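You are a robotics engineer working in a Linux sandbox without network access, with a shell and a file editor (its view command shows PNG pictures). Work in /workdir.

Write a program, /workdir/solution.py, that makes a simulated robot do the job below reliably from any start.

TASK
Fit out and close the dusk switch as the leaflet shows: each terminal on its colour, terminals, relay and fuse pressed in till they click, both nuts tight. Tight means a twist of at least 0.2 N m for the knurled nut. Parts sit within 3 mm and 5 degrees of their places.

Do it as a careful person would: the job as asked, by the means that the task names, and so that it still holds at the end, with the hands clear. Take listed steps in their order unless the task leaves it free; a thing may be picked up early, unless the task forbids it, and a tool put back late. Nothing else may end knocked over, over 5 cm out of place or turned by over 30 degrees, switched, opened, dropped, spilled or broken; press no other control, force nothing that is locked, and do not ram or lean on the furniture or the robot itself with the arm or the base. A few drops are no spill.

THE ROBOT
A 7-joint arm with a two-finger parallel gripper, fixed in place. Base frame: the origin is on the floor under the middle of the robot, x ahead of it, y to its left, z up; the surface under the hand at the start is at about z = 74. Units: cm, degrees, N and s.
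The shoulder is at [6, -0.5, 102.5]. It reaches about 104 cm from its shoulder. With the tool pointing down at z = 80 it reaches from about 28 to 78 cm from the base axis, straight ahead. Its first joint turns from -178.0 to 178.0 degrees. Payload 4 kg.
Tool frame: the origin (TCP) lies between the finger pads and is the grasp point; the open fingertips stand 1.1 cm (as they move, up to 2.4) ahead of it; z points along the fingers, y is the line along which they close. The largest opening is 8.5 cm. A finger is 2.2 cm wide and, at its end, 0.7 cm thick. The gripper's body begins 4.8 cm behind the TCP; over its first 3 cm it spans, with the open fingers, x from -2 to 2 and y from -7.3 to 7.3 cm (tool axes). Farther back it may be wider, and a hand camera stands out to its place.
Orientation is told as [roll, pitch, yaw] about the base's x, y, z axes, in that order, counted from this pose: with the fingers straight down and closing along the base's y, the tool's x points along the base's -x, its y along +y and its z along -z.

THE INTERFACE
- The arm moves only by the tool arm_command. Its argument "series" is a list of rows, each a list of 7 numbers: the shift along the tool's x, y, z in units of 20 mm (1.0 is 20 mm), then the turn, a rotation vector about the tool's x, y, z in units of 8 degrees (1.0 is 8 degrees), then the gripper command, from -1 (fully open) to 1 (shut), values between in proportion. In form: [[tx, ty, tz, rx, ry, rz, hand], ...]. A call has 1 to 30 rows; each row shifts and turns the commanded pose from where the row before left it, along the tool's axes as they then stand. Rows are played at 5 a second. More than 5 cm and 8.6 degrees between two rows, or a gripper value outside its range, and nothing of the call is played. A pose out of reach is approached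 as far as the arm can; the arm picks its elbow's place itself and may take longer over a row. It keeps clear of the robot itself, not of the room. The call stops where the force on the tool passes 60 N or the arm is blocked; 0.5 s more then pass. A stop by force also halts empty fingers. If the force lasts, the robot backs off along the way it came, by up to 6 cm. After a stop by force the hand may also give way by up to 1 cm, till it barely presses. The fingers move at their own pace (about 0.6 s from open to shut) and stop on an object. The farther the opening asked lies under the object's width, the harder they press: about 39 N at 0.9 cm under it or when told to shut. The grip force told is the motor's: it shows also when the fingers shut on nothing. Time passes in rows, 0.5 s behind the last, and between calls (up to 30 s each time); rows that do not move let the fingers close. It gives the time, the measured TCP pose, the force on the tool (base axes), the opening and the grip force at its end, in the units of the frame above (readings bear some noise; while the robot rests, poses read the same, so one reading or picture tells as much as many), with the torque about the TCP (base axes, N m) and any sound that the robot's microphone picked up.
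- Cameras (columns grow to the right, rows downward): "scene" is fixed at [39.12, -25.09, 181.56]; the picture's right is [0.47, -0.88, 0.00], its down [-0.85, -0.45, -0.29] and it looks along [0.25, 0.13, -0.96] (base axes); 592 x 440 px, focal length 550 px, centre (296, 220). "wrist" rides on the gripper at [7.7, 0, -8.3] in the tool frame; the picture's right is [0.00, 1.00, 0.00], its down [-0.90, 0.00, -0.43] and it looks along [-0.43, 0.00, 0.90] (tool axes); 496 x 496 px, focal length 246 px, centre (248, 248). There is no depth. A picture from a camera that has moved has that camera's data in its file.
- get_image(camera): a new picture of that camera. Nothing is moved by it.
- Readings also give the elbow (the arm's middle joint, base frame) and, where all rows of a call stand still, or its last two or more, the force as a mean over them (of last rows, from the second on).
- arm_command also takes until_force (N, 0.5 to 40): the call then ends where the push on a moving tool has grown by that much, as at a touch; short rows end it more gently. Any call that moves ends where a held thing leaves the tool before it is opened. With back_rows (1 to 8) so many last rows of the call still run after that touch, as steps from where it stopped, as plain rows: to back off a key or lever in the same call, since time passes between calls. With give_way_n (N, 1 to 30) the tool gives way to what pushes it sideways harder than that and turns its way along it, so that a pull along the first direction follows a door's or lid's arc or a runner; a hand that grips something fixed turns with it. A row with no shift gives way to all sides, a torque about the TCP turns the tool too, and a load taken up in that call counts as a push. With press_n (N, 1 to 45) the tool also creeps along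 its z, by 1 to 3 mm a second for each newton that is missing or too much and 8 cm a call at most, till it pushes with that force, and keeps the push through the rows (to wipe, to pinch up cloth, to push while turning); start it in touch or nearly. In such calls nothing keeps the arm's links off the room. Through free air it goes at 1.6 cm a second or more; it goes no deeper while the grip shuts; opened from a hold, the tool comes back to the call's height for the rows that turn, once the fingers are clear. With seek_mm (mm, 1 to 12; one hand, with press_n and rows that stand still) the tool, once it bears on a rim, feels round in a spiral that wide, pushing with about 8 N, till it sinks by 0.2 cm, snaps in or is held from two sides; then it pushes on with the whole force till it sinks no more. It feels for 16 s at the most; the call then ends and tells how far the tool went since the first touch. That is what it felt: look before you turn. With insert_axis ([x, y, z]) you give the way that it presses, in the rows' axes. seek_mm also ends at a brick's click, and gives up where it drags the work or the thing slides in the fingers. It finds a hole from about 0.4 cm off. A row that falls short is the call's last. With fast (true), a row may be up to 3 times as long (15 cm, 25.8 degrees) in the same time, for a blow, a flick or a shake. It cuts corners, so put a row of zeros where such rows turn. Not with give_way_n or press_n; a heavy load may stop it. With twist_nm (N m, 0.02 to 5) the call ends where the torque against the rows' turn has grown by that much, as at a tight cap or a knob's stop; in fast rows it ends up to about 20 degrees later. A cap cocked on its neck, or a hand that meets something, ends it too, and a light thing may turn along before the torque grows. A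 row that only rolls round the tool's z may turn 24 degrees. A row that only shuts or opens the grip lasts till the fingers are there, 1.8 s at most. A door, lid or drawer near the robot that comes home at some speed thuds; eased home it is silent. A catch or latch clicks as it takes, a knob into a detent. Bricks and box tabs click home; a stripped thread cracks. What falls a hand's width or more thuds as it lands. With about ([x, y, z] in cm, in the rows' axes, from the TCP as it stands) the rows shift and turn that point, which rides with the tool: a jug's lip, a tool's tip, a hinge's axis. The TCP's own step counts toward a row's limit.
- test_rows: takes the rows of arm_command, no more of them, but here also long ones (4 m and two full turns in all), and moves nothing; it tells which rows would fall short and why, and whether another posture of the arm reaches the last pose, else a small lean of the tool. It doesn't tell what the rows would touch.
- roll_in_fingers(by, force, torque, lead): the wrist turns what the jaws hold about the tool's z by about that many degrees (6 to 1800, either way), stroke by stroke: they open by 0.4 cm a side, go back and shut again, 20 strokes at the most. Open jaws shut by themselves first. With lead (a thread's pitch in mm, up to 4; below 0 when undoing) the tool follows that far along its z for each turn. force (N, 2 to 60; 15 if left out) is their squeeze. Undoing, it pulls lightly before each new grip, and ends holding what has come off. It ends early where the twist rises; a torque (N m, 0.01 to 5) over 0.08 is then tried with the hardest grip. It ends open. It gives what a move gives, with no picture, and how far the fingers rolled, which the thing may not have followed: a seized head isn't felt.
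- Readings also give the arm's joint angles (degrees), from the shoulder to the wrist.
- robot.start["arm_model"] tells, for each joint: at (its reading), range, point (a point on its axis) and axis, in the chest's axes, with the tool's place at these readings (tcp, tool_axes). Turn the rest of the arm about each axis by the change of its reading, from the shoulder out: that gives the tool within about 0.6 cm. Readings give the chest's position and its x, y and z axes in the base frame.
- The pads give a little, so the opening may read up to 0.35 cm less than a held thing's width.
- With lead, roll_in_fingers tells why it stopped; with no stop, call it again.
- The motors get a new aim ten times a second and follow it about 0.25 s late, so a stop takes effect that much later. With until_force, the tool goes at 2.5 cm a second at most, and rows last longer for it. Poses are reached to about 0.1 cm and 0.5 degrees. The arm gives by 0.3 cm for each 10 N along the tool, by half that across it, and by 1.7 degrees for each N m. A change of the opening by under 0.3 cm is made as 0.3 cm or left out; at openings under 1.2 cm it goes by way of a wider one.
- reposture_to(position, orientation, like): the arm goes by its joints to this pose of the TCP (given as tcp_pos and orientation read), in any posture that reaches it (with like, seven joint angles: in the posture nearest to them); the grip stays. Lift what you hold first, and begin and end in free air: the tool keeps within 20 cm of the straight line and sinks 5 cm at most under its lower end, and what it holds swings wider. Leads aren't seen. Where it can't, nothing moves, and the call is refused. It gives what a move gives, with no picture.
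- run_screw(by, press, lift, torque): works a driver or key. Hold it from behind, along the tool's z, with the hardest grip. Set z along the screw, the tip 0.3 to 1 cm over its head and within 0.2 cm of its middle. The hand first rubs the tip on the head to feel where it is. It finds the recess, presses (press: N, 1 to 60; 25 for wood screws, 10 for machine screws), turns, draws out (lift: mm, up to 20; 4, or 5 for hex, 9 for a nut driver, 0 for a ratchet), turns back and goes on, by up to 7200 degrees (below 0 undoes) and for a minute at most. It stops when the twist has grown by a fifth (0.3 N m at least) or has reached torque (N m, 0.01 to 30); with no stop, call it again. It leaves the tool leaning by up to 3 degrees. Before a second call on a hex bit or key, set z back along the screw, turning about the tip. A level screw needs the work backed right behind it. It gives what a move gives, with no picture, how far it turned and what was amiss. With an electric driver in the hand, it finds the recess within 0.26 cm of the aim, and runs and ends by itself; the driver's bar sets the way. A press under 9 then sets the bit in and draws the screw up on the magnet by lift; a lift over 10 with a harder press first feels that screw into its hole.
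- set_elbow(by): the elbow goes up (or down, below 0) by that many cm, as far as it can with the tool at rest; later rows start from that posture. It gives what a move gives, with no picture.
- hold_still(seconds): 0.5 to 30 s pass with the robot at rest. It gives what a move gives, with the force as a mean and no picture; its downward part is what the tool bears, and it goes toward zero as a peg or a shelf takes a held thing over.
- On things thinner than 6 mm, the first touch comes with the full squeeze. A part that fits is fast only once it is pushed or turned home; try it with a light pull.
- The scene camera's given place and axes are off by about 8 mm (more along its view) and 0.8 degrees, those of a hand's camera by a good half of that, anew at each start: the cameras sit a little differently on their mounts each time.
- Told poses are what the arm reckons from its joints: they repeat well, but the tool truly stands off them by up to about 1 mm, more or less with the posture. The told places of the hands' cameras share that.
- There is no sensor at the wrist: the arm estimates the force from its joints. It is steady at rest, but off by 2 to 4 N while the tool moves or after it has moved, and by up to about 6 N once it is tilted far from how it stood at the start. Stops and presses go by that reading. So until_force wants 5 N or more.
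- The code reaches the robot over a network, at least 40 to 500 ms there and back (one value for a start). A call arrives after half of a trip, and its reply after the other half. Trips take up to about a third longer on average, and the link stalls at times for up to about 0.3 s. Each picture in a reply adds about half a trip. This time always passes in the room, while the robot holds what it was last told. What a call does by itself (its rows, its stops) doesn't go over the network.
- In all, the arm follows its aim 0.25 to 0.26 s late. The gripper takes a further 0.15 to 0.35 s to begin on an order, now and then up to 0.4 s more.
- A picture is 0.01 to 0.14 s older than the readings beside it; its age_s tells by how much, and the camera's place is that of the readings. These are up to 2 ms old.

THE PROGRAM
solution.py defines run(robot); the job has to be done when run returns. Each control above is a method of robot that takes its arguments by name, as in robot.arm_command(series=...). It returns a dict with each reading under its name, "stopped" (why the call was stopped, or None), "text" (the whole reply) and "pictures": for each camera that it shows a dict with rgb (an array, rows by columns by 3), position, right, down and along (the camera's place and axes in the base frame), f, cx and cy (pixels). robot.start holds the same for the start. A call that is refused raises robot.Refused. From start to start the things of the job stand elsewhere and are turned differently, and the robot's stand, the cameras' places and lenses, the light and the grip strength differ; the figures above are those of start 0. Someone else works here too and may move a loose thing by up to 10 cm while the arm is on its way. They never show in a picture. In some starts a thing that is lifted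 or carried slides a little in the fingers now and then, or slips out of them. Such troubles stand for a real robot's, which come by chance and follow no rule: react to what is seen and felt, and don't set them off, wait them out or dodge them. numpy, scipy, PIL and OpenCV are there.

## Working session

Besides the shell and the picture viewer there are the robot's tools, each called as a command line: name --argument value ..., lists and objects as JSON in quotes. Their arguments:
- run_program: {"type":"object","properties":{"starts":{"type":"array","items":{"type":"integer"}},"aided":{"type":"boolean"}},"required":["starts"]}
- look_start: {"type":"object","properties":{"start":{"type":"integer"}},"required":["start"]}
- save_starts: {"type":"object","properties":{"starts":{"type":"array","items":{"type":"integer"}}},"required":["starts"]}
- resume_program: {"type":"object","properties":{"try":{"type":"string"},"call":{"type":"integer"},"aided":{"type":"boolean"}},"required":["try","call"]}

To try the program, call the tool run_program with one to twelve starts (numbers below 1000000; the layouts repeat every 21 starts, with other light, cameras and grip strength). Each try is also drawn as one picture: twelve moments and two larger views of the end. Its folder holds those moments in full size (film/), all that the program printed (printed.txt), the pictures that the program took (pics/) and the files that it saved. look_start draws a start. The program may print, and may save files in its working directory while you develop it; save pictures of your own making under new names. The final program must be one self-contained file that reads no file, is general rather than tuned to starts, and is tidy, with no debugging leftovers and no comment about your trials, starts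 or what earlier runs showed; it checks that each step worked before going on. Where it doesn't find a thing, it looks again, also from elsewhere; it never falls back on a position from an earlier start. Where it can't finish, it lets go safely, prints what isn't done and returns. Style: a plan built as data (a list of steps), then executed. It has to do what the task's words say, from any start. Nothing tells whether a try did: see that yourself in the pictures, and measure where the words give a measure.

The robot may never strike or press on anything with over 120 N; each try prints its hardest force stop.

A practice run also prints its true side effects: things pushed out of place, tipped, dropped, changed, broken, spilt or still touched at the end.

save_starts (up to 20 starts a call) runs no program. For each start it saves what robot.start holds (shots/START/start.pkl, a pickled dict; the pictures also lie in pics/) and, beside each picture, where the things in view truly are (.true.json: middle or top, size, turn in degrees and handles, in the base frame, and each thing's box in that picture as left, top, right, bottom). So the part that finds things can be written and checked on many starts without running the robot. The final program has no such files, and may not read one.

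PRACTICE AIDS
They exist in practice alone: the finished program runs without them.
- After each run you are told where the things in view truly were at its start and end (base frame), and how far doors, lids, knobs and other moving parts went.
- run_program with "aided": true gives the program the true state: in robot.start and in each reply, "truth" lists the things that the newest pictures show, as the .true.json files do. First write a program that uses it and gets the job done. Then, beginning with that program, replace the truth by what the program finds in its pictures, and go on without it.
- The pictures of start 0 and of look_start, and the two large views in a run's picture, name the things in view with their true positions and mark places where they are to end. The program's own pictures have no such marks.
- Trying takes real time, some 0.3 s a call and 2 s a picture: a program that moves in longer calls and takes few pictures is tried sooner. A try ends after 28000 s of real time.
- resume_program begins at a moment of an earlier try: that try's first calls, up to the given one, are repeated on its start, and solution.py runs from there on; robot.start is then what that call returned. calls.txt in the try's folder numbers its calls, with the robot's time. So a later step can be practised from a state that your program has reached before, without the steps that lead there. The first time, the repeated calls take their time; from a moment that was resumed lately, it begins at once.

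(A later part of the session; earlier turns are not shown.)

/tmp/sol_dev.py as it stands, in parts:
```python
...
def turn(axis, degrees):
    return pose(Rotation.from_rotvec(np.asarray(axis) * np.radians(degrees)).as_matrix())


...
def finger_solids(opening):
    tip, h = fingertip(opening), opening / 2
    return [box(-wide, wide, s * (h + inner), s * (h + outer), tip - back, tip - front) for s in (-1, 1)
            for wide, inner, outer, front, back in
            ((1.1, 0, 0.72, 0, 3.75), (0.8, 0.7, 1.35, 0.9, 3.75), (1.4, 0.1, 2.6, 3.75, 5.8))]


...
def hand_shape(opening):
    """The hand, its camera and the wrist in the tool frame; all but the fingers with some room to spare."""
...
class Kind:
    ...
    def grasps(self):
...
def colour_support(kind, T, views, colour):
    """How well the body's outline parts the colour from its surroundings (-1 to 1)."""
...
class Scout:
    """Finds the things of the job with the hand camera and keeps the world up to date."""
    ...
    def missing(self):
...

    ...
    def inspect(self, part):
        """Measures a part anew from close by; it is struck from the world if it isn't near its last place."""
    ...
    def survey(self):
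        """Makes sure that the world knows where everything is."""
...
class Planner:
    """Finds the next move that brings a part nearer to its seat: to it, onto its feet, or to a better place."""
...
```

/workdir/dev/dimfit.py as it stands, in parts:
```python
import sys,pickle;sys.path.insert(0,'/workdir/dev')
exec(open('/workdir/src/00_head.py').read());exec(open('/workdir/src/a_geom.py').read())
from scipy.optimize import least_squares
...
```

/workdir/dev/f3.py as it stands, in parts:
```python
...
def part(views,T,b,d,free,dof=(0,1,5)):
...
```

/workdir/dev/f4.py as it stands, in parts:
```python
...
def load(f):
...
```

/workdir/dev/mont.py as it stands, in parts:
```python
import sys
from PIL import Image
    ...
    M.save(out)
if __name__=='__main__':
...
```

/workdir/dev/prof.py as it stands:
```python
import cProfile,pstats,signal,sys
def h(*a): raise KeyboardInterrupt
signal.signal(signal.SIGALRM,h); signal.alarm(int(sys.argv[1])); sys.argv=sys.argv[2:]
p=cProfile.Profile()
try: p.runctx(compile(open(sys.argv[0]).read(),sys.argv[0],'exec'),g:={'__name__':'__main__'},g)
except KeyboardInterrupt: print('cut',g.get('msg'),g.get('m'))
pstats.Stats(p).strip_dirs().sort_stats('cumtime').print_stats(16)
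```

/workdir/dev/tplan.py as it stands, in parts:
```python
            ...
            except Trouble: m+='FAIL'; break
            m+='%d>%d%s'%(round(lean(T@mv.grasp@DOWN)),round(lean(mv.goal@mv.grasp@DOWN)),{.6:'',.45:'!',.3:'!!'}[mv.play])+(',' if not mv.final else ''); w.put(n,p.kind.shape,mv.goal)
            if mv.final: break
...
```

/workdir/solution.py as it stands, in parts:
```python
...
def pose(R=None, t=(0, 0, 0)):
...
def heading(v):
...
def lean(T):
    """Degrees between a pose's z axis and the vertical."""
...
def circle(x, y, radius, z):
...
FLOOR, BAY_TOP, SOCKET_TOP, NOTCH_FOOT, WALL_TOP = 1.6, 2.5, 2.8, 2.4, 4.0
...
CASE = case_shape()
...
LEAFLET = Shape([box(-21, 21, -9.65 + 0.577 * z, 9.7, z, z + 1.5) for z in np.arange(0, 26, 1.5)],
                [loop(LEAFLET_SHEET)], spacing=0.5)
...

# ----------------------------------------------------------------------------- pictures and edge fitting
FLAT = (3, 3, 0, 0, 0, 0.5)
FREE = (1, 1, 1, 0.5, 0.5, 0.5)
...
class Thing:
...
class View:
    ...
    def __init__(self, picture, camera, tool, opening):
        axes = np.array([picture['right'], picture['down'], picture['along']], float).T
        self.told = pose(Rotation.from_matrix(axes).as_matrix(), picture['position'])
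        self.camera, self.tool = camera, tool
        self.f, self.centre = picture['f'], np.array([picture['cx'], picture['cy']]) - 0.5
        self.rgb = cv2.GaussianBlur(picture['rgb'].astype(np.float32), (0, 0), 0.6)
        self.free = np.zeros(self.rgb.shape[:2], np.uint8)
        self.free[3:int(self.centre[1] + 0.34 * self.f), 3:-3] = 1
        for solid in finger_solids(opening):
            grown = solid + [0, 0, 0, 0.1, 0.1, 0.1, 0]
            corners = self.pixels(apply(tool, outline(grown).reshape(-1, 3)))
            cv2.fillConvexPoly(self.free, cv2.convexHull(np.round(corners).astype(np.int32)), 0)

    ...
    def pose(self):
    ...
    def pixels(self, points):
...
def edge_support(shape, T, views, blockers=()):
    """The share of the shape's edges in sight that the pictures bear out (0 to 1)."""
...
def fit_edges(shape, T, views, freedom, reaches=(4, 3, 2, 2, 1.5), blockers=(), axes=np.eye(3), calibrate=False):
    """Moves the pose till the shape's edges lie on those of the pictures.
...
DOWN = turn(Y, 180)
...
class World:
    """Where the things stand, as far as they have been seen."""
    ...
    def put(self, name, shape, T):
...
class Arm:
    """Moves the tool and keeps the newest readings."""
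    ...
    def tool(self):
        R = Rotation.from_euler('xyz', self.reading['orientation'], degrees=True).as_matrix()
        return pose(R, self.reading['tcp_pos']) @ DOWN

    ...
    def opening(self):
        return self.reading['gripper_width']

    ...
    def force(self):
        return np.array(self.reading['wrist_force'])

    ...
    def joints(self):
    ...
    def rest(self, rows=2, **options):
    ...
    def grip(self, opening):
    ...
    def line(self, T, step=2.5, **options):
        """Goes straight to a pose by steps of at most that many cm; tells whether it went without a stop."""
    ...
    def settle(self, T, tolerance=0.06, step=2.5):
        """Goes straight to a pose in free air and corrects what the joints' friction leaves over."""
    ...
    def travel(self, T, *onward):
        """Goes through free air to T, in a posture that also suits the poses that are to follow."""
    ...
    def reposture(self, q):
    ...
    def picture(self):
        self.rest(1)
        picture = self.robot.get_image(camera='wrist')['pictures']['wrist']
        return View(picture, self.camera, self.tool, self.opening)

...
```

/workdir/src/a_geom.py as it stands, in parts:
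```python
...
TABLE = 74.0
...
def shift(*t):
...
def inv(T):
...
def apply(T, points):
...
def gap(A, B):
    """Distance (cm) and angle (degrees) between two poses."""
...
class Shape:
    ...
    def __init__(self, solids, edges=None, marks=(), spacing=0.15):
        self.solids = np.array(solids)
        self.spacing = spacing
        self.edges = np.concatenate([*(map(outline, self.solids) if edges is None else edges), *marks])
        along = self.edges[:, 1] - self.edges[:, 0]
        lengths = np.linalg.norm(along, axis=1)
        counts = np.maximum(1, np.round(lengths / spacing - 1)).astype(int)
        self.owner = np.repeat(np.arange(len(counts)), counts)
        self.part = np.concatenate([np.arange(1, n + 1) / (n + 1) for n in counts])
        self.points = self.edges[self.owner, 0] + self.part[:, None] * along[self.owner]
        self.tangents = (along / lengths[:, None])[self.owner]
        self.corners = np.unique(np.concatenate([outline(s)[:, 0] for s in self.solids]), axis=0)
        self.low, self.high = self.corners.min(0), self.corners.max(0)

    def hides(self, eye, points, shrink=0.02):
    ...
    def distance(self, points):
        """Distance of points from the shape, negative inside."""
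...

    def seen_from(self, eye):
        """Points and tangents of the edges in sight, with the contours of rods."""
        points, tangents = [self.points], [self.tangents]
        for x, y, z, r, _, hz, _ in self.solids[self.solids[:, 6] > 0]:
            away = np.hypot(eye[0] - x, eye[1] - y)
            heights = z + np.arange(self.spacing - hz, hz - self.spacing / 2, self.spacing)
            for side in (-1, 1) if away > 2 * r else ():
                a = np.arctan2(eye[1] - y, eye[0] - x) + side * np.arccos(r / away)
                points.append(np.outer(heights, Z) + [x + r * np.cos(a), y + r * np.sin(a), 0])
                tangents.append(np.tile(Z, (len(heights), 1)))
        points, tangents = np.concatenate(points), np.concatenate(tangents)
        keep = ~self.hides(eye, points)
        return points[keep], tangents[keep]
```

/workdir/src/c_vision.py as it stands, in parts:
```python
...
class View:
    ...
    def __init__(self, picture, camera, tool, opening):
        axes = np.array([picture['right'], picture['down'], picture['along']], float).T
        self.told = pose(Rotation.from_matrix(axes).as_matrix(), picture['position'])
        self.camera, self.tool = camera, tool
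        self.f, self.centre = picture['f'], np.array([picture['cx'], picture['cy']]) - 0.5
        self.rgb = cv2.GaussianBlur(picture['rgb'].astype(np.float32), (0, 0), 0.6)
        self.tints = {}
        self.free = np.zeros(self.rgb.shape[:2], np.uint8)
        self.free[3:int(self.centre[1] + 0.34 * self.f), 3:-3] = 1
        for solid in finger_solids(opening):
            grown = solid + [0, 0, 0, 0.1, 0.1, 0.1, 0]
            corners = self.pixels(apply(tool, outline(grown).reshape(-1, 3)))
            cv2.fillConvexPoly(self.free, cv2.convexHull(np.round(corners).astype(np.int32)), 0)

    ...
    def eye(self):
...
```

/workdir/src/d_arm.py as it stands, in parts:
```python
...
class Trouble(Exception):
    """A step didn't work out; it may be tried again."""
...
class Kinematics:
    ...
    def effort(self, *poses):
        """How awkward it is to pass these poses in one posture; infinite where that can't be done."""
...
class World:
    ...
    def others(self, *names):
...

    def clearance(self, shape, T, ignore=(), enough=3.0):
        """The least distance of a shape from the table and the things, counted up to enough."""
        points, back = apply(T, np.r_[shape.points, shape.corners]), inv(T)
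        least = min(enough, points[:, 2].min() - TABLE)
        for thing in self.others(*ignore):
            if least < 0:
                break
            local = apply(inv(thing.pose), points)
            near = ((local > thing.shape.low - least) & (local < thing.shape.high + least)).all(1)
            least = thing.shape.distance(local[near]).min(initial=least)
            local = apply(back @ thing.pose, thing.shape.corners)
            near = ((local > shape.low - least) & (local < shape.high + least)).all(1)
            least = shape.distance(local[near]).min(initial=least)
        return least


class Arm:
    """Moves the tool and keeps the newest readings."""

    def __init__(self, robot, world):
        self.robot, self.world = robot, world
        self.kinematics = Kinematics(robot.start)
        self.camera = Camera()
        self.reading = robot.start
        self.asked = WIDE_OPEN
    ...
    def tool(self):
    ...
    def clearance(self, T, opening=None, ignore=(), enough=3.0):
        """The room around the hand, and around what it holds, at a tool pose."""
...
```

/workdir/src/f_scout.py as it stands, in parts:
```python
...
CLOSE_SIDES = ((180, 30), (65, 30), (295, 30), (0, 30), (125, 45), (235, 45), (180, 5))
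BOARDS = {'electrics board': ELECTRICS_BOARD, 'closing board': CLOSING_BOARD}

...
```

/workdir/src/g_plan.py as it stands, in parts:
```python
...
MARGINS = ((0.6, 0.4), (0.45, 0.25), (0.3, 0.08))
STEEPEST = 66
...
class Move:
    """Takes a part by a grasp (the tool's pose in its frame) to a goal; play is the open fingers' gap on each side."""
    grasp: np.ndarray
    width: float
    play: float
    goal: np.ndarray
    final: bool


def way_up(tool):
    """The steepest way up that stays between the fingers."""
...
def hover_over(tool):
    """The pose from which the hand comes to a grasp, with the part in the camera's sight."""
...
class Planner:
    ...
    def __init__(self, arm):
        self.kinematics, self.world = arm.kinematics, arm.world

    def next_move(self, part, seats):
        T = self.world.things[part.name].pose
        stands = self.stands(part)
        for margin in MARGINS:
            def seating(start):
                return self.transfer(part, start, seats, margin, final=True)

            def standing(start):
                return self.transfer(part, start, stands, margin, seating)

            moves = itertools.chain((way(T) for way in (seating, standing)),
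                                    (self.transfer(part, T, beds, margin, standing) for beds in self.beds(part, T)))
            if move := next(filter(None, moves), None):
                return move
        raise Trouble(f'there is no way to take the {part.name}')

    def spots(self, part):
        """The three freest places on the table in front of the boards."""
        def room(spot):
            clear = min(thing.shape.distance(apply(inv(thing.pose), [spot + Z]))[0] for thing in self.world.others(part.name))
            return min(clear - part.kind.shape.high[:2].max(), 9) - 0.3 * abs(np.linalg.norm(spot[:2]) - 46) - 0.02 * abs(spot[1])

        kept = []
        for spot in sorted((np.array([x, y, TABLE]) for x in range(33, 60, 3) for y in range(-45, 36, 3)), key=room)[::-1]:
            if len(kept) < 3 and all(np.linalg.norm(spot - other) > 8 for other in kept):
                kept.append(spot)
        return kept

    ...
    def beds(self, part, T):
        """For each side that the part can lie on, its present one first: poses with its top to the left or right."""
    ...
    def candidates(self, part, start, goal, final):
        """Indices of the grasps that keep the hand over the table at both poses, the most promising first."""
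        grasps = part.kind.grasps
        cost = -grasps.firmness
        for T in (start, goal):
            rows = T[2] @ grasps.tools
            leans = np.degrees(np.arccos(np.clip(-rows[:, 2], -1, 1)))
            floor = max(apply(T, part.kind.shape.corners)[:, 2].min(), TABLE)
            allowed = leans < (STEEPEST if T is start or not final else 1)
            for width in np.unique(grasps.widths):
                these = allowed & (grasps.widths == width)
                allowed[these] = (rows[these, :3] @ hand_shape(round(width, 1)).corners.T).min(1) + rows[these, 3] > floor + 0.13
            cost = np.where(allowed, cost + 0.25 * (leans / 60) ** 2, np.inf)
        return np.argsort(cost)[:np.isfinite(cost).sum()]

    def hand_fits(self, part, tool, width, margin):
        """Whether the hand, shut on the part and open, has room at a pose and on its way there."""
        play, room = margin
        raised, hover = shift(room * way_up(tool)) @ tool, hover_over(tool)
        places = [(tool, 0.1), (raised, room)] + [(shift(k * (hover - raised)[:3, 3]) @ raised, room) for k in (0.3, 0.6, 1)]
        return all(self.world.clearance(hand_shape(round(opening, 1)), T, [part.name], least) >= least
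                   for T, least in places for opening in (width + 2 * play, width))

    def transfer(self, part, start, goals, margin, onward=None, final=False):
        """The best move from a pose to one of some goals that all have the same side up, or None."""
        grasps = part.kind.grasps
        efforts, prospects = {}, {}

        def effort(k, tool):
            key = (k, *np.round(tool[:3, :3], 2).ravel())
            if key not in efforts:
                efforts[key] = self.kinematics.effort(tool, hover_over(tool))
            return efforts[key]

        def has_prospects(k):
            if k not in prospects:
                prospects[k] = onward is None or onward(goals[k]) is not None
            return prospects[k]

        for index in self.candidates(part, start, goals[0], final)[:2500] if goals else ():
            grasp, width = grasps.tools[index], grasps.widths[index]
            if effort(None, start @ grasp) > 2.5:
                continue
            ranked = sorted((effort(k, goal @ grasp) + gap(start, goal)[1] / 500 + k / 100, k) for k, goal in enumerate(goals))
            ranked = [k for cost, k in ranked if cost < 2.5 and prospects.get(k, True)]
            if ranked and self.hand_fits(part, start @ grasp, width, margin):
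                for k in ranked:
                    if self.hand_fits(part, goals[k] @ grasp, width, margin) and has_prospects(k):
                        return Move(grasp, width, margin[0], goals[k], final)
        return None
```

```bash
cd /workdir && python3 - <<'E'
s=open('src/d_arm.py').read()
a=s.index('    def clearance(self, shape, T'); b=s.index('class Arm:')
s=s[:a]+'''    def clearance(self, shape, T, ignore=(), enough=3.0):
        """The least distance of a shape from the table and the things, counted up to enough."""
        things, back = self.others(*ignore), inv(T)
        least = min(enough, (shape.corners @ T[2, :3]).min() + T[2, 3] - TABLE)
        middles = np.reshape([apply(back @ thing.pose, thing.shape.middle) for thing in things], (-1, 3))
        for thing, away in zip(things, shape.distance(middles)):
            if least >= 0 and away - thing.shape.radius < least:
                between = back @ thing.pose
                least = thing.shape.nearest(apply(inv(between), shape.probes), least)
                least = shape.nearest(apply(between, thing.shape.corners), least)
        return least


'''+s[b:]
open('src/d_arm.py','w').write(s)
s=open('src/a_geom.py').read()
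s=s.replace("""        self.low, self.high = self.corners.min(0), self.corners.max(0)
""","""        self.probes = np.r_[self.points, self.corners]
        self.low, self.high = self.corners.min(0), self.corners.max(0)
        self.middle, self.radius = (self.low + self.high) / 2, np.linalg.norm(self.high - self.low) / 2
""")
s=s.replace("""    def seen_from(self""","""    def nearest(self, points, enough):
        \"\"\"The least distance of the points from the shape, counted up to enough.\"\"\"
        near = points[(np.abs(points - self.middle) < self.high - self.middle + enough).all(1)]
        return self.distance(near).min(initial=enough) if len(near) else enough

    def seen_from(self""")
open('src/a_geom.py','w').write(s)

s=open('src/g_plan.py').read()
s=s.replace('''    """Takes a part by a grasp (the tool's pose in its frame) to a goal; play is the open fingers' gap on each side."""
    grasp: np.ndarray
    width: float
    play: float
''','''    """Takes a part by a grasp (the tool's pose in its frame) to a goal, with the openings before and after."""
    grasp: np.ndarray
    width: float
    opening: float
    release: float
''')
a=s.index('    def next_move'); b=s.index('    def spots')
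s=s[:a]+'''    def next_move(self, part, seats):
        self.known_fits.clear()
        T, stands = self.world.things[part.name].pose, self.stands(part)
        at_seat = next((margin for margin in MARGINS
                        if any(self.transfer(part, seat, [seat], margin, margin, final=True) for seat in seats[:2])), None)
        for margin in MARGINS if at_seat else ():
            def seating(start):
                return self.transfer(part, start, seats, margin, at_seat, final=True)

            def standing(start):
                return self.transfer(part, start, stands, margin, margin, seating)

            moves = itertools.chain((way(T) for way in (seating, standing)),
                                    (self.transfer(part, T, beds, margin, margin, standing) for beds in self.beds(part, T)))
            if move := next(filter(None, moves), None):
                return move
        raise Trouble(f'there is no way to move the {part.name}')

'''+s[b:]
s=s.replace("""        self.kinematics, self.world = arm.kinematics, arm.world
""","""        self.kinematics, self.world = arm.kinematics, arm.world
        self.known_fits = {}
""")
a=s.index('        play, room = margin'); b=s.index('    def transfer')
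s=s[:a]+'''        key = (tool.tobytes(), margin)
        if key not in self.known_fits:
            play, room = margin
            raised, hover = shift(room * way_up(tool)) @ tool, hover_over(tool)
            places = [(raised, room), (tool, 0.1)] + [(shift(k * (hover - raised)[:3, 3]) @ raised, room) for k in (0.3, 0.6, 1)]
            self.known_fits[key] = all(self.world.clearance(hand_shape(round(opening, 1)), T, [part.name], least) >= least
                                       for T, least in places for opening in (width + 2 * play, width))
        return self.known_fits[key]

'''+s[b:]
s=s.replace("def transfer(self, part, start, goals, margin, onward=None","def transfer(self, part, start, goals, margin, goal_margin, onward=None")
a=s.index('        for index in self.candidates')
s=s[:a]+'''        for index in self.candidates(part, start, goals[0], final)[:2500] if goals else ():
            grasp, width = grasps.tools[index], grasps.widths[index]
            if effort(None, start @ grasp) > 2.5 or not self.hand_fits(part, start @ grasp, width, margin):
                continue
            ranked = sorted((effort(k, goal @ grasp) + gap(start, goal)[1] / 500 + k / 100, k) for k, goal in enumerate(goals))
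            for k in (k for cost, k in ranked if cost < 2.5 and prospects.get(k, True)):
                if self.hand_fits(part, goals[k] @ grasp, width, goal_margin) and has_prospects(k):
                    return Move(grasp, width, width + 2 * margin[0], width + 2 * goal_margin[0], goals[k], final)
        return None
'''
open('src/g_plan.py','w').write(s)
s=open('dev/tplan.py').read()
s=s.replace("{.6:'',.45:'!',.3:'!!'}[mv.play]","{1.2:'',.9:'!',.6:'!!'}[round(mv.opening-mv.width,1)]+{1.2:'',.9:'?',.6:'??'}[round(mv.release-mv.width,1)]")
open('dev/tplan.py','w').write(s)
E
cd dev; python3 -u prof.py 100 tplan.py 0,1 | cut -c1-260
```

```text
0 term:1>0,25>65,0>0 term:26>65,0>0(5s) term:28>0,25>65,0>0(6s) rela:30>60,0>0 fuse:0>0?(4s) grom:1>0,60>30,0>0??(19s) grom:5>5,0>0??(14s) lid:16>15,0>0 nut:42>0 nut:1>0
1 term:20>20,25>65,0>0 term:0>0,25>65,0>0(9s) term:25>65,0>0(4s) rela:50>45,0>0 fuse:FAIL(5s) grom:0>0??(7s) grom:0>0??(6s) lid:0>0 nut:12>30,0>0 nut:2>0
         40279871 function calls (40235153 primitive calls) in 99.304 seconds

   Ordered by: cumulative time
   List reduced from 2283 to 16 due to restriction <16>

   ncalls  tottime  percall  cumtime  percall filename:lineno(function)
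    416/1    0.003    0.000   99.305   99.305 {built-in method builtins.exec}
        1    0.003    0.003   99.305   99.305 tplan.py:1(<module>)
       37    0.001    0.000   98.939    2.674 sol_dev.py:1198(next_move)
  158/157    0.000    0.000   95.599    0.609 {built-in method builtins.next}
  161/139    0.438    0.003   94.559    0.680 sol_dev.py:1272(transfer)
28866/6270    0.016    0.000   86.622    0.014 {built-in method builtins.any}
       74    0.000    0.000   86.617    1.171 sol_dev.py:1201(<genexpr>)
      122    0.002    0.000   86.617    0.710 sol_dev.py:1202(<genexpr>)
   103705    1.188    0.000   86.469    0.001 sol_dev.py:1261(hand_fits)
   105854    0.049    0.000   81.108    0.001 {built-in method builtins.all}
   224964    0.212    0.000   81.085    0.000 sol_dev.py:1268(<genexpr>)
   130376    3.229    0.000   80.566    0.001 sol_dev.py:663(clearance)
   436216    5.439    0.000   63.521    0.000 sol_dev.py:165(nearest)
   562836   20.174    0.000   60.418    0.000 sol_dev.py:156(distance)
  3010326   41.577    0.000   41.577    0.000 {method 'reduce' of 'numpy.ufunc' objects}
   696113    0.244    0.000   24.932    0.000 {method 'max' of 'numpy.ndarray' objects}
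```

```bash
cd /workdir && python3 - <<'E'
s=open('src/g_plan.py').read()
s=s.replace("        for T in (start, goal):\n","        for T, steepest in ((start, STEEPEST), (goal, 1 if final else STEEPEST)):\n")
s=s.replace("leans < (STEEPEST if T is start or not final else 1)","leans < steepest")
open('src/g_plan.py','w').write(s)
E
cd dev; cat >> tplan.py <<'E'
E
timeout 500 python3 -u tplan.py | cut -c1-260
```

```text
0 term:1>0,25>65,0>0 term:26>65,0>0 term:28>0,25>65,0>0 rela:30>60,0>0 fuse:0>0 grom:1>0,60>30,0>0?? grom:5>5,0>0?? lid:16>15,0>0 nut:42>0 nut:1>0
1 term:20>20,25>65,0>0 term:0>0,25>65,0>0 term:25>65,0>0 rela:50>45,0>0 fuse:FAIL grom:0>0?? grom:0>0?? lid:0>0 nut:12>30,0>0 nut:2>0
3 term:26>65,0>0 term:1>0,25>65,0>0 term:1>0,25>65,0>0 rela:FAIL fuse:61>30,0>0 grom:1>0?? grom:0>0,60>30,0>0?? lid:15>15,0>0 nut:19>30,0>0 nut:23>15,0>0Traceback (most recent call last):
  File "/workdir/dev/tplan.py", line 10, in <module>
    p=[p for p in PARTS.values() if p.kind is NAMES[tag[0]][0] and p.colour==col and p.name not in w.things][0]; w.put(p.name,p.kind.shape,T)
      ~~~~~~~~~~~~~~~~~~~~~~~~~~~~~~~~~~~~~~~~~~~~~~~~~~~~~~~~~~~~~~~~~~~~~~~~~~~~~~~~~~~~~~~~~~~~~~~~~~~~~~^^^
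IndexError: list index out of range
```

```bash
cd /workdir && cat > src/h_job.py <<'E'
# ----------------------------------------------------------------------------- handling the parts
IN_HAND = (0.3, 0.03, 0.3, 0.01, 0.15, 0.01)


class Job:
    """The steps of the work, each of which checks its own result."""

    def __init__(self, robot):
        self.world = World()
        self.arm = Arm(robot, self.world)
        self.scout = Scout(self.arm)
        self.planner = Planner(self.arm)

    def pick(self, part, move):
        """Takes the part by the planned grasp, after a last look from right over it, and lifts it."""
        arm, thing = self.arm, self.world.things[part.name]
        tool = thing.pose @ move.grasp
        arm.travel(shift(3 * Z) @ hover_over(tool), tool)
        arm.grip(move.opening)
        arm.settle(hover_over(tool), 0.2)
        view = arm.picture()
        if colour_support(part.kind, thing.pose, [view], part.colour) < 0.25:
            raise Trouble(f"the {part.name} isn't where it was")
        T = fit_edges(part.kind.shape, thing.pose, [*thing.views[-3:], view], FREE, (2, 1.5), self.world.others(part.name))
        tool = T @ move.grasp
        if not arm.line(shift(0.4 * way_up(tool)) @ tool, until_force=14):
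            raise Trouble(f'the hand met something on its way to the {part.name}')
        arm.settle(tool)
        arm.grip(move.width - 1)
        held = inv(arm.tool) @ T
        held[1, 3] = inv(move.grasp)[1, 3]
        arm.load = Thing(part.name, part.kind.shape, held)
        del self.world.things[part.name]
        self.check_hold(part, move)
        arm.line(shift(6 * way_up(tool)) @ arm.tool, 1.2)
        self.check_hold(part, move)

    def check_hold(self, part, move):
        if not -0.45 < self.arm.opening - move.width < 0.25:
            raise Trouble(f"the {part.name} isn't held as it should be")

    def sight(self, part, host):
        """Measures how the part sits in the hand and, in the same picture, where its host stands."""
        arm = self.arm
        view, tool = arm.picture(), arm.tool
        T = fit_edges(part.kind.shape, tool @ arm.load.pose, [view], IN_HAND, (5, 4, 3, 2, 1.5), axes=tool[:3, :3])
        arm.load.pose = inv(tool) @ T
        if host:
            host = self.world.things[host]
            blockers = [Thing(part.name, part.kind.shape, T), *self.world.others(host.name)]
            host.pose = fit_edges(host.shape, host.pose, [view], (0.3, 0.3, 0.03, 0, 0, 0.02), (4, 3, 2, 1.5), blockers)

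    def carry(self, part, move, host, height):
        """Brings the part to that height over its goal; gives the tool's pose for the goal itself."""
        arm = self.arm
        local = inv(self.world.things[host].pose) @ move.goal if host else move.goal
        tool = move.goal @ inv(arm.load.pose)
        arm.travel(shift((height + 4) * Z) @ tool, tool)
        for rise in (1, 0, 0, 0):
            self.check_hold(part, move)
            arm.settle(shift((height + rise) * Z) @ tool, 0.1 if rise else 0.03, 1.2)
            self.sight(part, host)
            aimed, tool = tool, (self.world.things[host].pose @ local if host else local) @ inv(arm.load.pose)
            if np.less(gap(aimed @ arm.load.pose, tool @ arm.load.pose), (0.06, 1) if host else (0.3, 3)).all() and not (rise and host):
                break
        arm.settle(shift(height * Z) @ tool, 0.03, 1.2)
        return tool

    def let_go(self, part, move):
        arm = self.arm
        self.world.put(part.name, part.kind.shape, arm.tool @ arm.load.pose)
        arm.grip(move.release)
        arm.load = None
        arm.line(hover_over(arm.tool), 1.0)

    def set_down(self, part, move):
        """Puts the part down on the table, or the fuse into the board's slot."""
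        arm = self.arm
        if part.kind is FUSE_KIND and lean(move.goal) < 1:
            self.lower_in(part, self.carry(part, move, 'electrics board', part.kind.entry + 0.4))
        else:
            tool = self.carry(part, move, None, 0.8)
            arm.line(shift(-0.1 * Z) @ tool, 0.15, until_force=7)
        self.let_go(part, move)

    def lower_in(self, part, tool):
        arm = self.arm
        arm.line(tool, 0.15, until_force=8)
        if (arm.tool - tool)[2, 3] > part.kind.entry - 0.35:
            arm.rest(2, press_n=12, seek_mm=3, insert_axis=(-Z @ arm.tool[:3, :3]).tolist())

    def fit(self, part, seat):
        for _ in range(6):
            if not self.scout.inspect(part):
                raise Trouble(f"the {part.name} isn't where it was")
            place = self.world.things['case'].pose @ seat
            move = self.planner.next_move(part, [place @ twin for twin in part.kind.twins])
            self.pick(part, move)
            if move.final:
                break
            self.set_down(part, move)
        tool = self.carry(part, move, 'case', part.kind.entry + 0.4)
        self.lower_in(part, tool)
        return move, tool
E
cat > dev/trace.py <<'E'
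# dev tracing
import pickle,time,base64,zlib
np.set_printoptions(precision=2,suppress=True,linewidth=200)
class Spy:
    def __init__(s,robot,n=0):
        s.r=robot; s.n=n; s.start=robot.start; s.Refused=robot.Refused; s.verbose=False; s.truth=None
    def __getattr__(s,k):
        def f(**a):
            s.n+=1; r=getattr(s.r,k)(**a)
            if r.get('truth'): s.truth=r['truth']
            odd=[l for l in r['text'].split('\n') if any(w in l.lower() for w in('sound','click','thud','crack','stopped','seek','felt','roll'))]
            if (s.verbose or odd) and k!='get_image':
                print(f" #{s.n} {k[:4]}",{q:v for q,v in a.items() if q not in('series','like','position','orientation','insert_axis')} or '',np.array(r['tcp_pos']),'F',np.round(r['wrist_force']),'w',r['gripper_width'],' / '.join(odd)[:230])
            return r
        return f
def overlay(view,items,centre,s=3,half=70):
    c=view.pixels(np.array(centre,float)); A=np.array([[s,0,(half-c[0])*s],[0,s,(half-c[1])*s]])
    im=cv2.warpAffine(np.clip(view.rgb*(0.7+0.3*view.free[...,None]),0,255).astype('u1'),A,(int(2*half*s),int(2*half*s)),flags=cv2.INTER_CUBIC)
    for (sh,T),col in zip(items,[(255,0,255),(0,255,255)]):
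        for u in view.pixels(apply(T,sh.seen_from(apply(inv(T),view.eye))[0]))@A[:,:2].T+A[:,2]: cv2.circle(im,tuple(np.round(np.clip(u,-1e4,1e4)).astype(int)),1,col,-1)
    return im
def true_near(spy,p,word):
    c=[x for x in spy.truth or [] if word in x['name']]
    x=min(c,key=lambda x:np.linalg.norm(p-x['centre']),default=None)
    return f"true{np.array(x['centre'])-p} tilt{x['tilt']}" if x else ''
def wrap(cls,name,after=None,before=None):
    f=getattr(cls,name)
    def g(self,*a,**k):
        b=before(self,*a,**k) if before else None
        r=f(self,*a,**k)
        if after: after(self,r,b,*a,**k)
        return r
    setattr(cls,name,g)
def keep_view(self,r,b): self.last=r
wrap(Arm,'picture',keep_view)
def after_sight(self,r,b,part,host):
    a=self.arm; T=a.tool@a.load.pose; sp=a.robot; v=a.last
    d=a.load.pose@inv(b[0]); m=f"#{sp.n} sight {part.name} d{(a.load.pose-b[0])[:3,3]} ry{np.degrees(Rotation.from_matrix(d[:3,:3]).as_rotvec()[1]):.1f} e{edge_support(part.kind.shape,T,[v]):.2f} {true_near(sp,apply(T,part.kind.shape.middle),part.name.split()[-1])}/{lean(T):.0f}"
    it=[(part.kind.shape,T)]
    if host:
        h=self.world.things[host]; it.append((h.shape,h.pose)); m+=f" host d{(h.pose-b[1])[:3,3]} {heading(h.pose[:3,0])-heading(b[1][:3,0]):.1f}"
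    print(m); cv2.imwrite(f'ov_{sp.n:04d}.png',overlay(v,it,T[:3,3],*((3,70) if part.name!='lid' else (1.2,175)))[...,::-1])
    pickle.dump(dict(told=v.told,seat=v.camera.seat,grey=v.camera.grey,rgb=v.rgb.astype('u1'),tool=v.tool,opening=a.opening,f=v.f,centre=v.centre,before=b[0],after=a.load.pose,part=part.name,host=host,world={k:t.pose for k,t in self.world.things.items()},truth=sp.truth),open(f'sight_{sp.n:04d}.pkl','wb'))
wrap(Job,'sight',after_sight,lambda self,part,host:(self.arm.load.pose.copy(),self.world.things[host].pose.copy() if host else None))
def after_plan(self,m,b,part,seats):
    T=self.world.things[part.name].pose
    print(f"plan {part.name} at{T[:3,3]} lean{lean(T):.0f} w{m.width:.1f}/{m.opening:.1f}/{m.release:.1f} tilt {lean(T@m.grasp@DOWN):.0f}>{lean(m.goal@m.grasp@DOWN):.0f} goal{m.goal[:3,3]} lean{lean(m.goal):.0f}",'FINAL'*m.final,'%.0fs'%(time.process_time()-b))
wrap(Planner,'next_move',after_plan,lambda *a:time.process_time())
def save(job,tag):
    a=job.arm; n=a.robot.n
    pickle.dump(dict(n=n,world={k:t.pose for k,t in job.world.things.items()},seats=job.world.seats,seat=a.camera.seat,grey=a.camera.grey,asked=a.asked,load=a.load and (a.load.name,a.load.pose),fitted=job.scout.fitted,bays=job.scout.bays,start={k:v for k,v in job.first.items() if k not in('pictures','truth','text')}),open(f'state_{n}.pkl','wb'))
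    print(f'== {tag} #{n} clock {a.reading["clock"]:.0f} cpu {time.process_time():.0f}')
ALL={'case':CASE,'leaflet':LEAFLET,**BOARDS,**{k:p.kind.shape for k,p in PARTS.items()}}
def make(robot,state=None):
    spy=Spy(robot)
    if state:
        st=pickle.loads(zlib.decompress(base64.b64decode(state))); spy.start=st['start']; spy.n=st['n']
    job=Job(spy); job.first=spy.start
    if state:
        a=job.arm; a.reading=robot.start if 'tcp_pos' in robot.start else a.reading
        for k,T in st['world'].items(): job.world.put(k,ALL[k],T)
        job.world.seats=st['seats']; a.camera.seat,a.camera.grey,a.asked=st['seat'],st['grey'],st['asked']; job.scout.fitted,job.scout.bays=st['fitted'],st['bays']
        if st['load']: a.load=Thing(st['load'][0],ALL[st['load'][0]],st['load'][1])
    return job
E
cat > dev/x1.py <<'E'
def run(robot):
    job=make(robot,STATE); a=job.arm; sp=a.robot
    if not STATE:
        a.reposture(np.array([np.clip(heading(a.tool[:3,3]),-30,30),15,0,88,0,77,90. if a.joints[6]>0 else -90.]))
        job.scout.survey(); print(job.scout.bays,[p.name for p in job.scout.missing()]); save(job,'survey')
    part=PARTS['yellow terminal']
    wrap(Job,'lower_in',None,lambda self,*x:setattr(sp,'verbose',True))
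    move,tool=job.fit(part,shift(job.scout.bays['yellow'],0,FLOOR+1.5)); print('seat',tool[:3,3]); save(job,'lowered')
    for f in(10,20,30,40): a.rest(8,press_n=f)
    print(a.reading['text'],list(a.reading))
    a.rest(2); a.play([[0,0,-.3,0,0,0]]); job.let_go(part,move); a.grip(8.5); job.scout.inspect(part); T=job.world.things[part.name].pose
    print((inv(job.world.things['case'].pose)@T)[:3,3],lean(T))
E
cat > dev/build.py <<'E'
import glob,sys,base64,zlib
def source(extra=()):
    return '\n\n'.join(open(f).read() for f in sorted(glob.glob('/workdir/src/*.py'))+list(extra))
if __name__=='__main__':
    st=[a for a in sys.argv[1:] if a.endswith('.pkl')]; ex=[a for a in sys.argv[1:] if a.endswith('.py')]
    s=source(ex)
    if ex: s+='\nSTATE=%r\n'%(base64.b64encode(zlib.compress(open(st[0],'rb').read())).decode() if st else None)
    open('/workdir/solution.py','w').write(s)
E
python3 dev/build.py dev/trace.py dev/x1.py && python3 -c "import solution"
```

```text
(no output)
```

run_program --starts '[0]' --aided true

```text
start 0: the program crashed; ended at 375 s after 179 calls; force stops 0; side effects: none; picture: runs/007_start0/film.png
truly, at the start (base frame, cm): dusk switch case middle [59.5, -12.5, 78.0], turned -118.0 degrees; slide-in grommet middle [62.0, -26.2, 75.2], turned -175.0 degrees; slide-in grommet middle [72.8, -29.3, 75.9], turned -15.0 degrees; sensor lid middle [72.8, -45.7, 77.6], turned 102.0 degrees; rail terminal middle [63.9, 22.9, 75.2], turned 89.0 degrees; rail terminal middle [73.4, 11.9, 75.5], turned -27.0 degrees; rail terminal middle [72.1, 7.4, 75.5], turned 88.0 degrees; plug-in relay middle [64.3, 17.7, 76.0], turned 46.0 degrees; plug-in fuse middle [58.7, 12.3, 76.5], turned -91.0 degrees; knurled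 nut middle [49.1, -28.7, 75.1], turned -100.0 degrees; knurled nut middle [58.5, -33.9, 75.6], turned 85.0 degrees
truly, at the end (base frame, cm): dusk switch case middle [59.5, -12.5, 78.0], turned -118.0 degrees; slide-in grommet middle [62.0, -26.2, 75.2], turned -175.0 degrees; slide-in grommet middle [72.8, -29.3, 75.9], turned -15.0 degrees; sensor lid middle [72.8, -45.7, 77.6], turned 102.0 degrees; rail terminal middle [63.9, 22.9, 75.2], turned 89.0 degrees; rail terminal middle [73.4, 11.9, 75.5], turned -26.0 degrees; rail terminal middle [40.0, 19.2, 74.6], turned -3.0 degrees; plug-in relay middle [64.3, 17.7, 76.0], turned 46.0 degrees; plug-in fuse middle [58.7, 12.3, 76.5], turned -91.0 degrees; knurled nut middle [49.1, -28.7, 75.1], turned -100.0 degrees; knurled nut middle [58.5, -33.9, 75.6], turned 85.0 degrees; electrics board middle [63.5, 11.1, 75.0], turned -91.0 degrees
{'yellow': -0.4, 'black': -2.1, 'red': -3.8} []
== survey #131 clock 293 cpu 33
plan yellow terminal at[71.99  7.37 75.4 ] lean88 w3.0/4.2/4.2 tilt 4>10 goal[39.  24.  74.6] lean90  1s
#153 sight yellow terminal d[-0.08 -0.   -0.04] ry-2.9 e0.69 true[ 0.11 -0.01 -0.02] tilt91/90
plan yellow terminal at[39.13 24.09 74.67] lean91 w2.6/3.8/3.8 tilt 26>65 goal[39.  24.  75.5] lean0  0s
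 #179 repo  [37.73 18.67 81.86] F [ 0.  2. -1.] w 1.6 stopped: the held thing left the tool; the commanded pose is now the measured one
Traceback (most recent call last):
  File "solution.py", line 1478, in run
    move,tool=job.fit(part,shift(job.scout.bays['yellow'],0,FLOOR+1.5)); print('seat',tool[:3,3]); save(job,'lowered')
              ~~~~~~~^^^^^^^^^^^^^^^^^^^^^^^^^^^^^^^^^^^^^^^^^^^^^^^^^^
  File "solution.py", line 1399, in fit
    self.set_down(part, move)
    ~~~~~~~~~~~~~^^^^^^^^^^^^
  File "solution.py", line 1380, in set_down
    tool = self.carry(part, move, None, 0.8)
  File "solution.py", line 1356, in carry
    arm.travel(shift((height + 4) * Z) @ tool, tool)
    ~~~~~~~~~~^^^^^^^^^^^^^^^^^^^^^^^^^^^^^^^^^^^^^^
  File "solution.py", line 787, in travel
    self.reposture(q)
    ~~~~~~~~~~~~~~^^^
  File "solution.py", line 796, in reposture
    raise Trouble(f"the arm didn't arrive: {self.reading['stopped']}")
<run_path>.Trouble: the arm didn't arrive: the held thing left the tool; the commanded pose is now the measured one
```

```bash
cd /workdir/runs/007_start0; ls | head -20; tail -16 calls.txt | cut -c1-250; ls pics | tail -4; python3 ../../dev/mont.py $(ls pics/*wrist.png | tail -5) ov_0153.png -c 3 -s 0.8
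```

```text
calls.txt
film
film.png
ov_0153.png
pics
printed.txt
sight_0153.pkl
solution.py
state_131.pkl
164 353.9 s reposture_to
165 354.8 s arm_command
166 355.0 s get_image
167 359.0 s reposture_to
168 360.5 s arm_command
169 361.6 s arm_command
170 362.5 s arm_command
171 362.7 s get_image
172 365.6 s arm_command
173 366.5 s arm_command
174 367.4 s arm_command
175 368.4 s arm_command
176 369.3 s arm_command
177 371.2 s arm_command
178 372.9 s arm_command
179 375.1 s reposture_to
196_wrist.json
196_wrist.png
201_wrist.json
201_wrist.png
```

View /tmp/m.png

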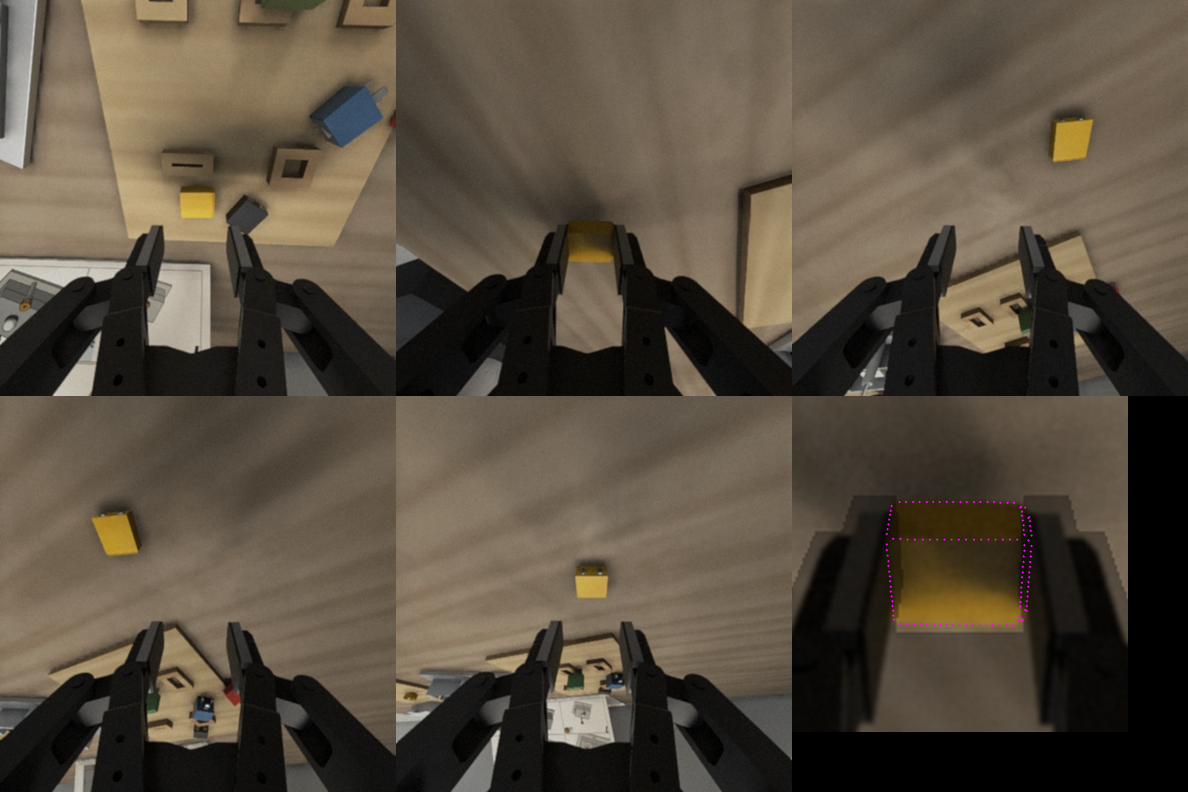

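```bash
cd /workdir && cat > dev/x2.py <<'E'
def run(robot):
    job=make(robot,STATE); a=job.arm; sp=a.robot; sp.verbose=True
    a.asked=1.6
    print(robot.start['text'])
    for i in range(3):
        a.play([[0,0,-1,0,0,0]]); print(a.reading['finger_force'])
    v=a.picture()
    T=a.tool; 
    for ang in(15,30,45):
        a.line(shift(0,0,2)@T@turn(Y,-ang)); print(a.reading['finger_force'],lean(a.tool@DOWN))
    a.picture()
E
python3 dev/build.py dev/trace.py dev/x2.py runs/007_start0/state_131.pkl; ls runs/007_start0/film; python3 dev/mont.py $(ls runs/007_start0/film/* | tail -3) -c 3 -s 0.7 -o /tmp/m2.png
```

```text
00_0s.png
01_45s.png
02_73s.png
03_102s.png
04_121s.png
05_145s.png
06_161s.png
07_194s.png
08_234s.png
09_283s.png
10_333s.png
11_375s.png
```

resume_program --try "007_start0" --call 178 --aided true

```text
start 0: the program ran to its end; ended at 382 s after 10 calls; force stops 0; side effects: ds term yellow is still touched; picture: runs/008_start0/film.png
truly, at the start (base frame, cm): dusk switch case middle [59.5, -12.5, 78.0], turned -118.0 degrees; slide-in grommet middle [62.0, -26.2, 75.2], turned -175.0 degrees; slide-in grommet middle [72.8, -29.3, 75.9], turned -15.0 degrees; sensor lid middle [72.8, -45.7, 77.6], turned 102.0 degrees; rail terminal middle [63.9, 22.9, 75.2], turned 89.0 degrees; rail terminal middle [73.4, 11.9, 75.5], turned -27.0 degrees; rail terminal middle [72.1, 7.4, 75.5], turned 88.0 degrees; plug-in relay middle [64.3, 17.7, 76.0], turned 46.0 degrees; plug-in fuse middle [58.7, 12.3, 76.5], turned -91.0 degrees; knurled nut middle [49.1, -28.7, 75.1], turned -100.0 degrees; knurled nut middle [58.5, -33.9, 75.6], turned 85.0 degrees
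truly, at the end (base frame, cm): dusk switch case middle [59.5, -12.5, 78.0], turned -118.0 degrees; slide-in grommet middle [62.0, -26.2, 75.2], turned -175.0 degrees; slide-in grommet middle [72.8, -29.3, 75.9], turned -15.0 degrees; sensor lid middle [72.8, -45.7, 77.6], turned 102.0 degrees; rail terminal middle [63.9, 22.9, 75.2], turned 89.0 degrees; rail terminal middle [73.4, 11.9, 75.5], turned -26.0 degrees; rail terminal middle [39.1, 23.9, 86.6], turned 156.0 degrees; plug-in relay middle [64.3, 17.7, 76.0], turned 46.0 degrees; plug-in fuse middle [58.7, 12.3, 76.5], turned -91.0 degrees; knurled nut middle [49.1, -28.7, 75.1], turned -100.0 degrees; knurled nut middle [58.5, -33.9, 75.6], turned 85.0 degrees; electrics board middle [63.5, 11.1, 75.0], turned -91.0 degrees
clock: 372.9
tcp_pos: [38.11, 24.31, 82.8]
orientation: [0.0, -25.5, -23.5]
wrist_force: [-0.6, 0.8, -3.3]
moment: [-0.29, -0.53, -0.08]
gripper_width: 2.6
finger_force: 34.7
joint angles: [42.8, 32.1, -17.8, 121.9, 60.6, 40.5, 46.8]
elbow: [22.71, 14.68, 138.2]
joints allow a turn about the tool's z of: [350.0, -140.0]
chest position: [-0.0, 0.0, 102.49]
chest axes: [[1.0, 0.0, 0.0], [0.0, 1.0, 0.0], [0.0, 0.0, 1.0]]
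 #132 arm_  [37.7  24.5  83.69] F [-0.  2. -3.] w 2.6 
34.8
 #133 arm_  [37.36 24.74 84.62] F [-1.  2. -2.] w 2.6 
34.7
 #134 arm_  [36.97 24.88 85.45] F [-1.  3. -2.] w 2.6 
35.0
 #135 arm_  [36.97 24.86 85.44] F [-1.  3. -2.] w 2.6 
 #137 arm_  [37.   24.86 87.49] F [ 0.  3. -2.] w 2.6 
34.4 40.60010181539758
 #138 arm_  [36.88 24.9  87.44] F [-0.  3. -1.] w 2.6 
34.8 55.30054383244188
 #139 arm_  [36.98 24.82 87.45] F [-1.  4. -2.] w 2.6 
34.9 70.8004862276671
 #140 arm_  [36.97 24.8  87.44] F [-1.  4. -2.] w 2.6
```

```bash
cd /workdir && python3 - <<'E'
s=open('src/c_vision.py').read()
s=s.replace("""        for solid in finger_solids(opening):
            grown""","""        between = int(min(opening / 2, 1.5) * self.f / 13)
        self.free[3:int(self.centre[1] + 0.62 * self.f), int(self.centre[0]) - between:int(self.centre[0]) + between + 2] = 1
        for solid in finger_solids(opening):
            grown""")
open('src/c_vision.py','w').write(s)
s=open('src/h_job.py').read()
s=s.replace('''    def fit(self, part, seat):''','''    def recover(self):
        """After a trouble: frees the hand, putting down what it still holds, and rises clear of everything."""
        arm = self.arm
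        if arm.load and arm.opening < arm.asked + 0.4:
            arm.load = None
        if not arm.load and arm.clearance(arm.tool) < 0.5:
            arm.grip(max(arm.opening, arm.asked) + 0.5)
        arm.line(shift(max(0, TABLE + 14 - arm.tool[2, 3]) * Z) @ arm.tool, 1.2)
        if arm.load:
            part = PARTS[arm.load.name]
            self.set_down(part, self.planner.aside(part, inv(arm.load.pose), arm.opening))
        arm.grip(4)

    def fit(self, part, seat):''')
open('src/h_job.py','w').write(s)
s=open('src/g_plan.py').read()
s=s.replace('''    def spots(self, part):''','''    def aside(self, part, grasp, width):
        """A move that puts a held part down on the table as it is held."""
        self.known_fits.clear()
        goals = [] if part.kind is FUSE_KIND else self.stands(part)
        goals += itertools.chain(*self.beds(part, np.eye(4)))
        for goal in sorted(goals, key=lambda goal: lean(goal @ grasp @ DOWN)):
            if self.kinematics.effort(goal @ grasp, hover_over(goal @ grasp)) < 4 and self.hand_fits(part, goal @ grasp, width, MARGINS[-1]):
                return Move(grasp, width, width + 0.8, width + 0.8, goal, False)
        raise Trouble(f'there is no place to put the {part.name} down')

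    def spots(self, part):''')
open('src/g_plan.py','w').write(s)
E
cat > dev/x1.py <<'E'
def run(robot):
    job=make(robot,STATE); a=job.arm; sp=a.robot
    if not STATE:
        a.reposture(np.array([np.clip(heading(a.tool[:3,3]),-30,30),15,0,88,0,77,90. if a.joints[6]>0 else -90.]))
        job.scout.survey(); print(job.scout.bays,[p.name for p in job.scout.missing()]); save(job,'survey')
    wrap(Job,'lower_in',None,lambda self,*x:setattr(sp,'verbose',True))
    for name,seat in [('yellow terminal',shift(-.4,0,3.1)),('fuse',shift(3,-2.2,3.88))]:
        part=PARTS[name]
        for i in range(4):
            try:
                move,tool=job.fit(part,seat); break
            except Trouble as t:
                print('TROUBLE',t); job.recover(); job.scout.survey()
        print('seat',tool[:3,3]); save(job,'lowered')
        for f in(10,20,30,40): a.rest(8,press_n=f)
        print(a.reading['text'][-300:],list(a.reading))
        a.rest(2); a.play([[0,0,-.3,0,0,0]]); job.let_go(part,move); sp.verbose=False; job.scout.inspect(part); T=job.world.things[part.name].pose
        print((inv(job.world.things['case'].pose)@T)[:3,3],lean(T)); job.scout.fitted.add(name); save(job,name)
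E
python3 dev/build.py dev/trace.py dev/x1.py runs/007_start0/state_131.pkl
```

```text
(no output)
```

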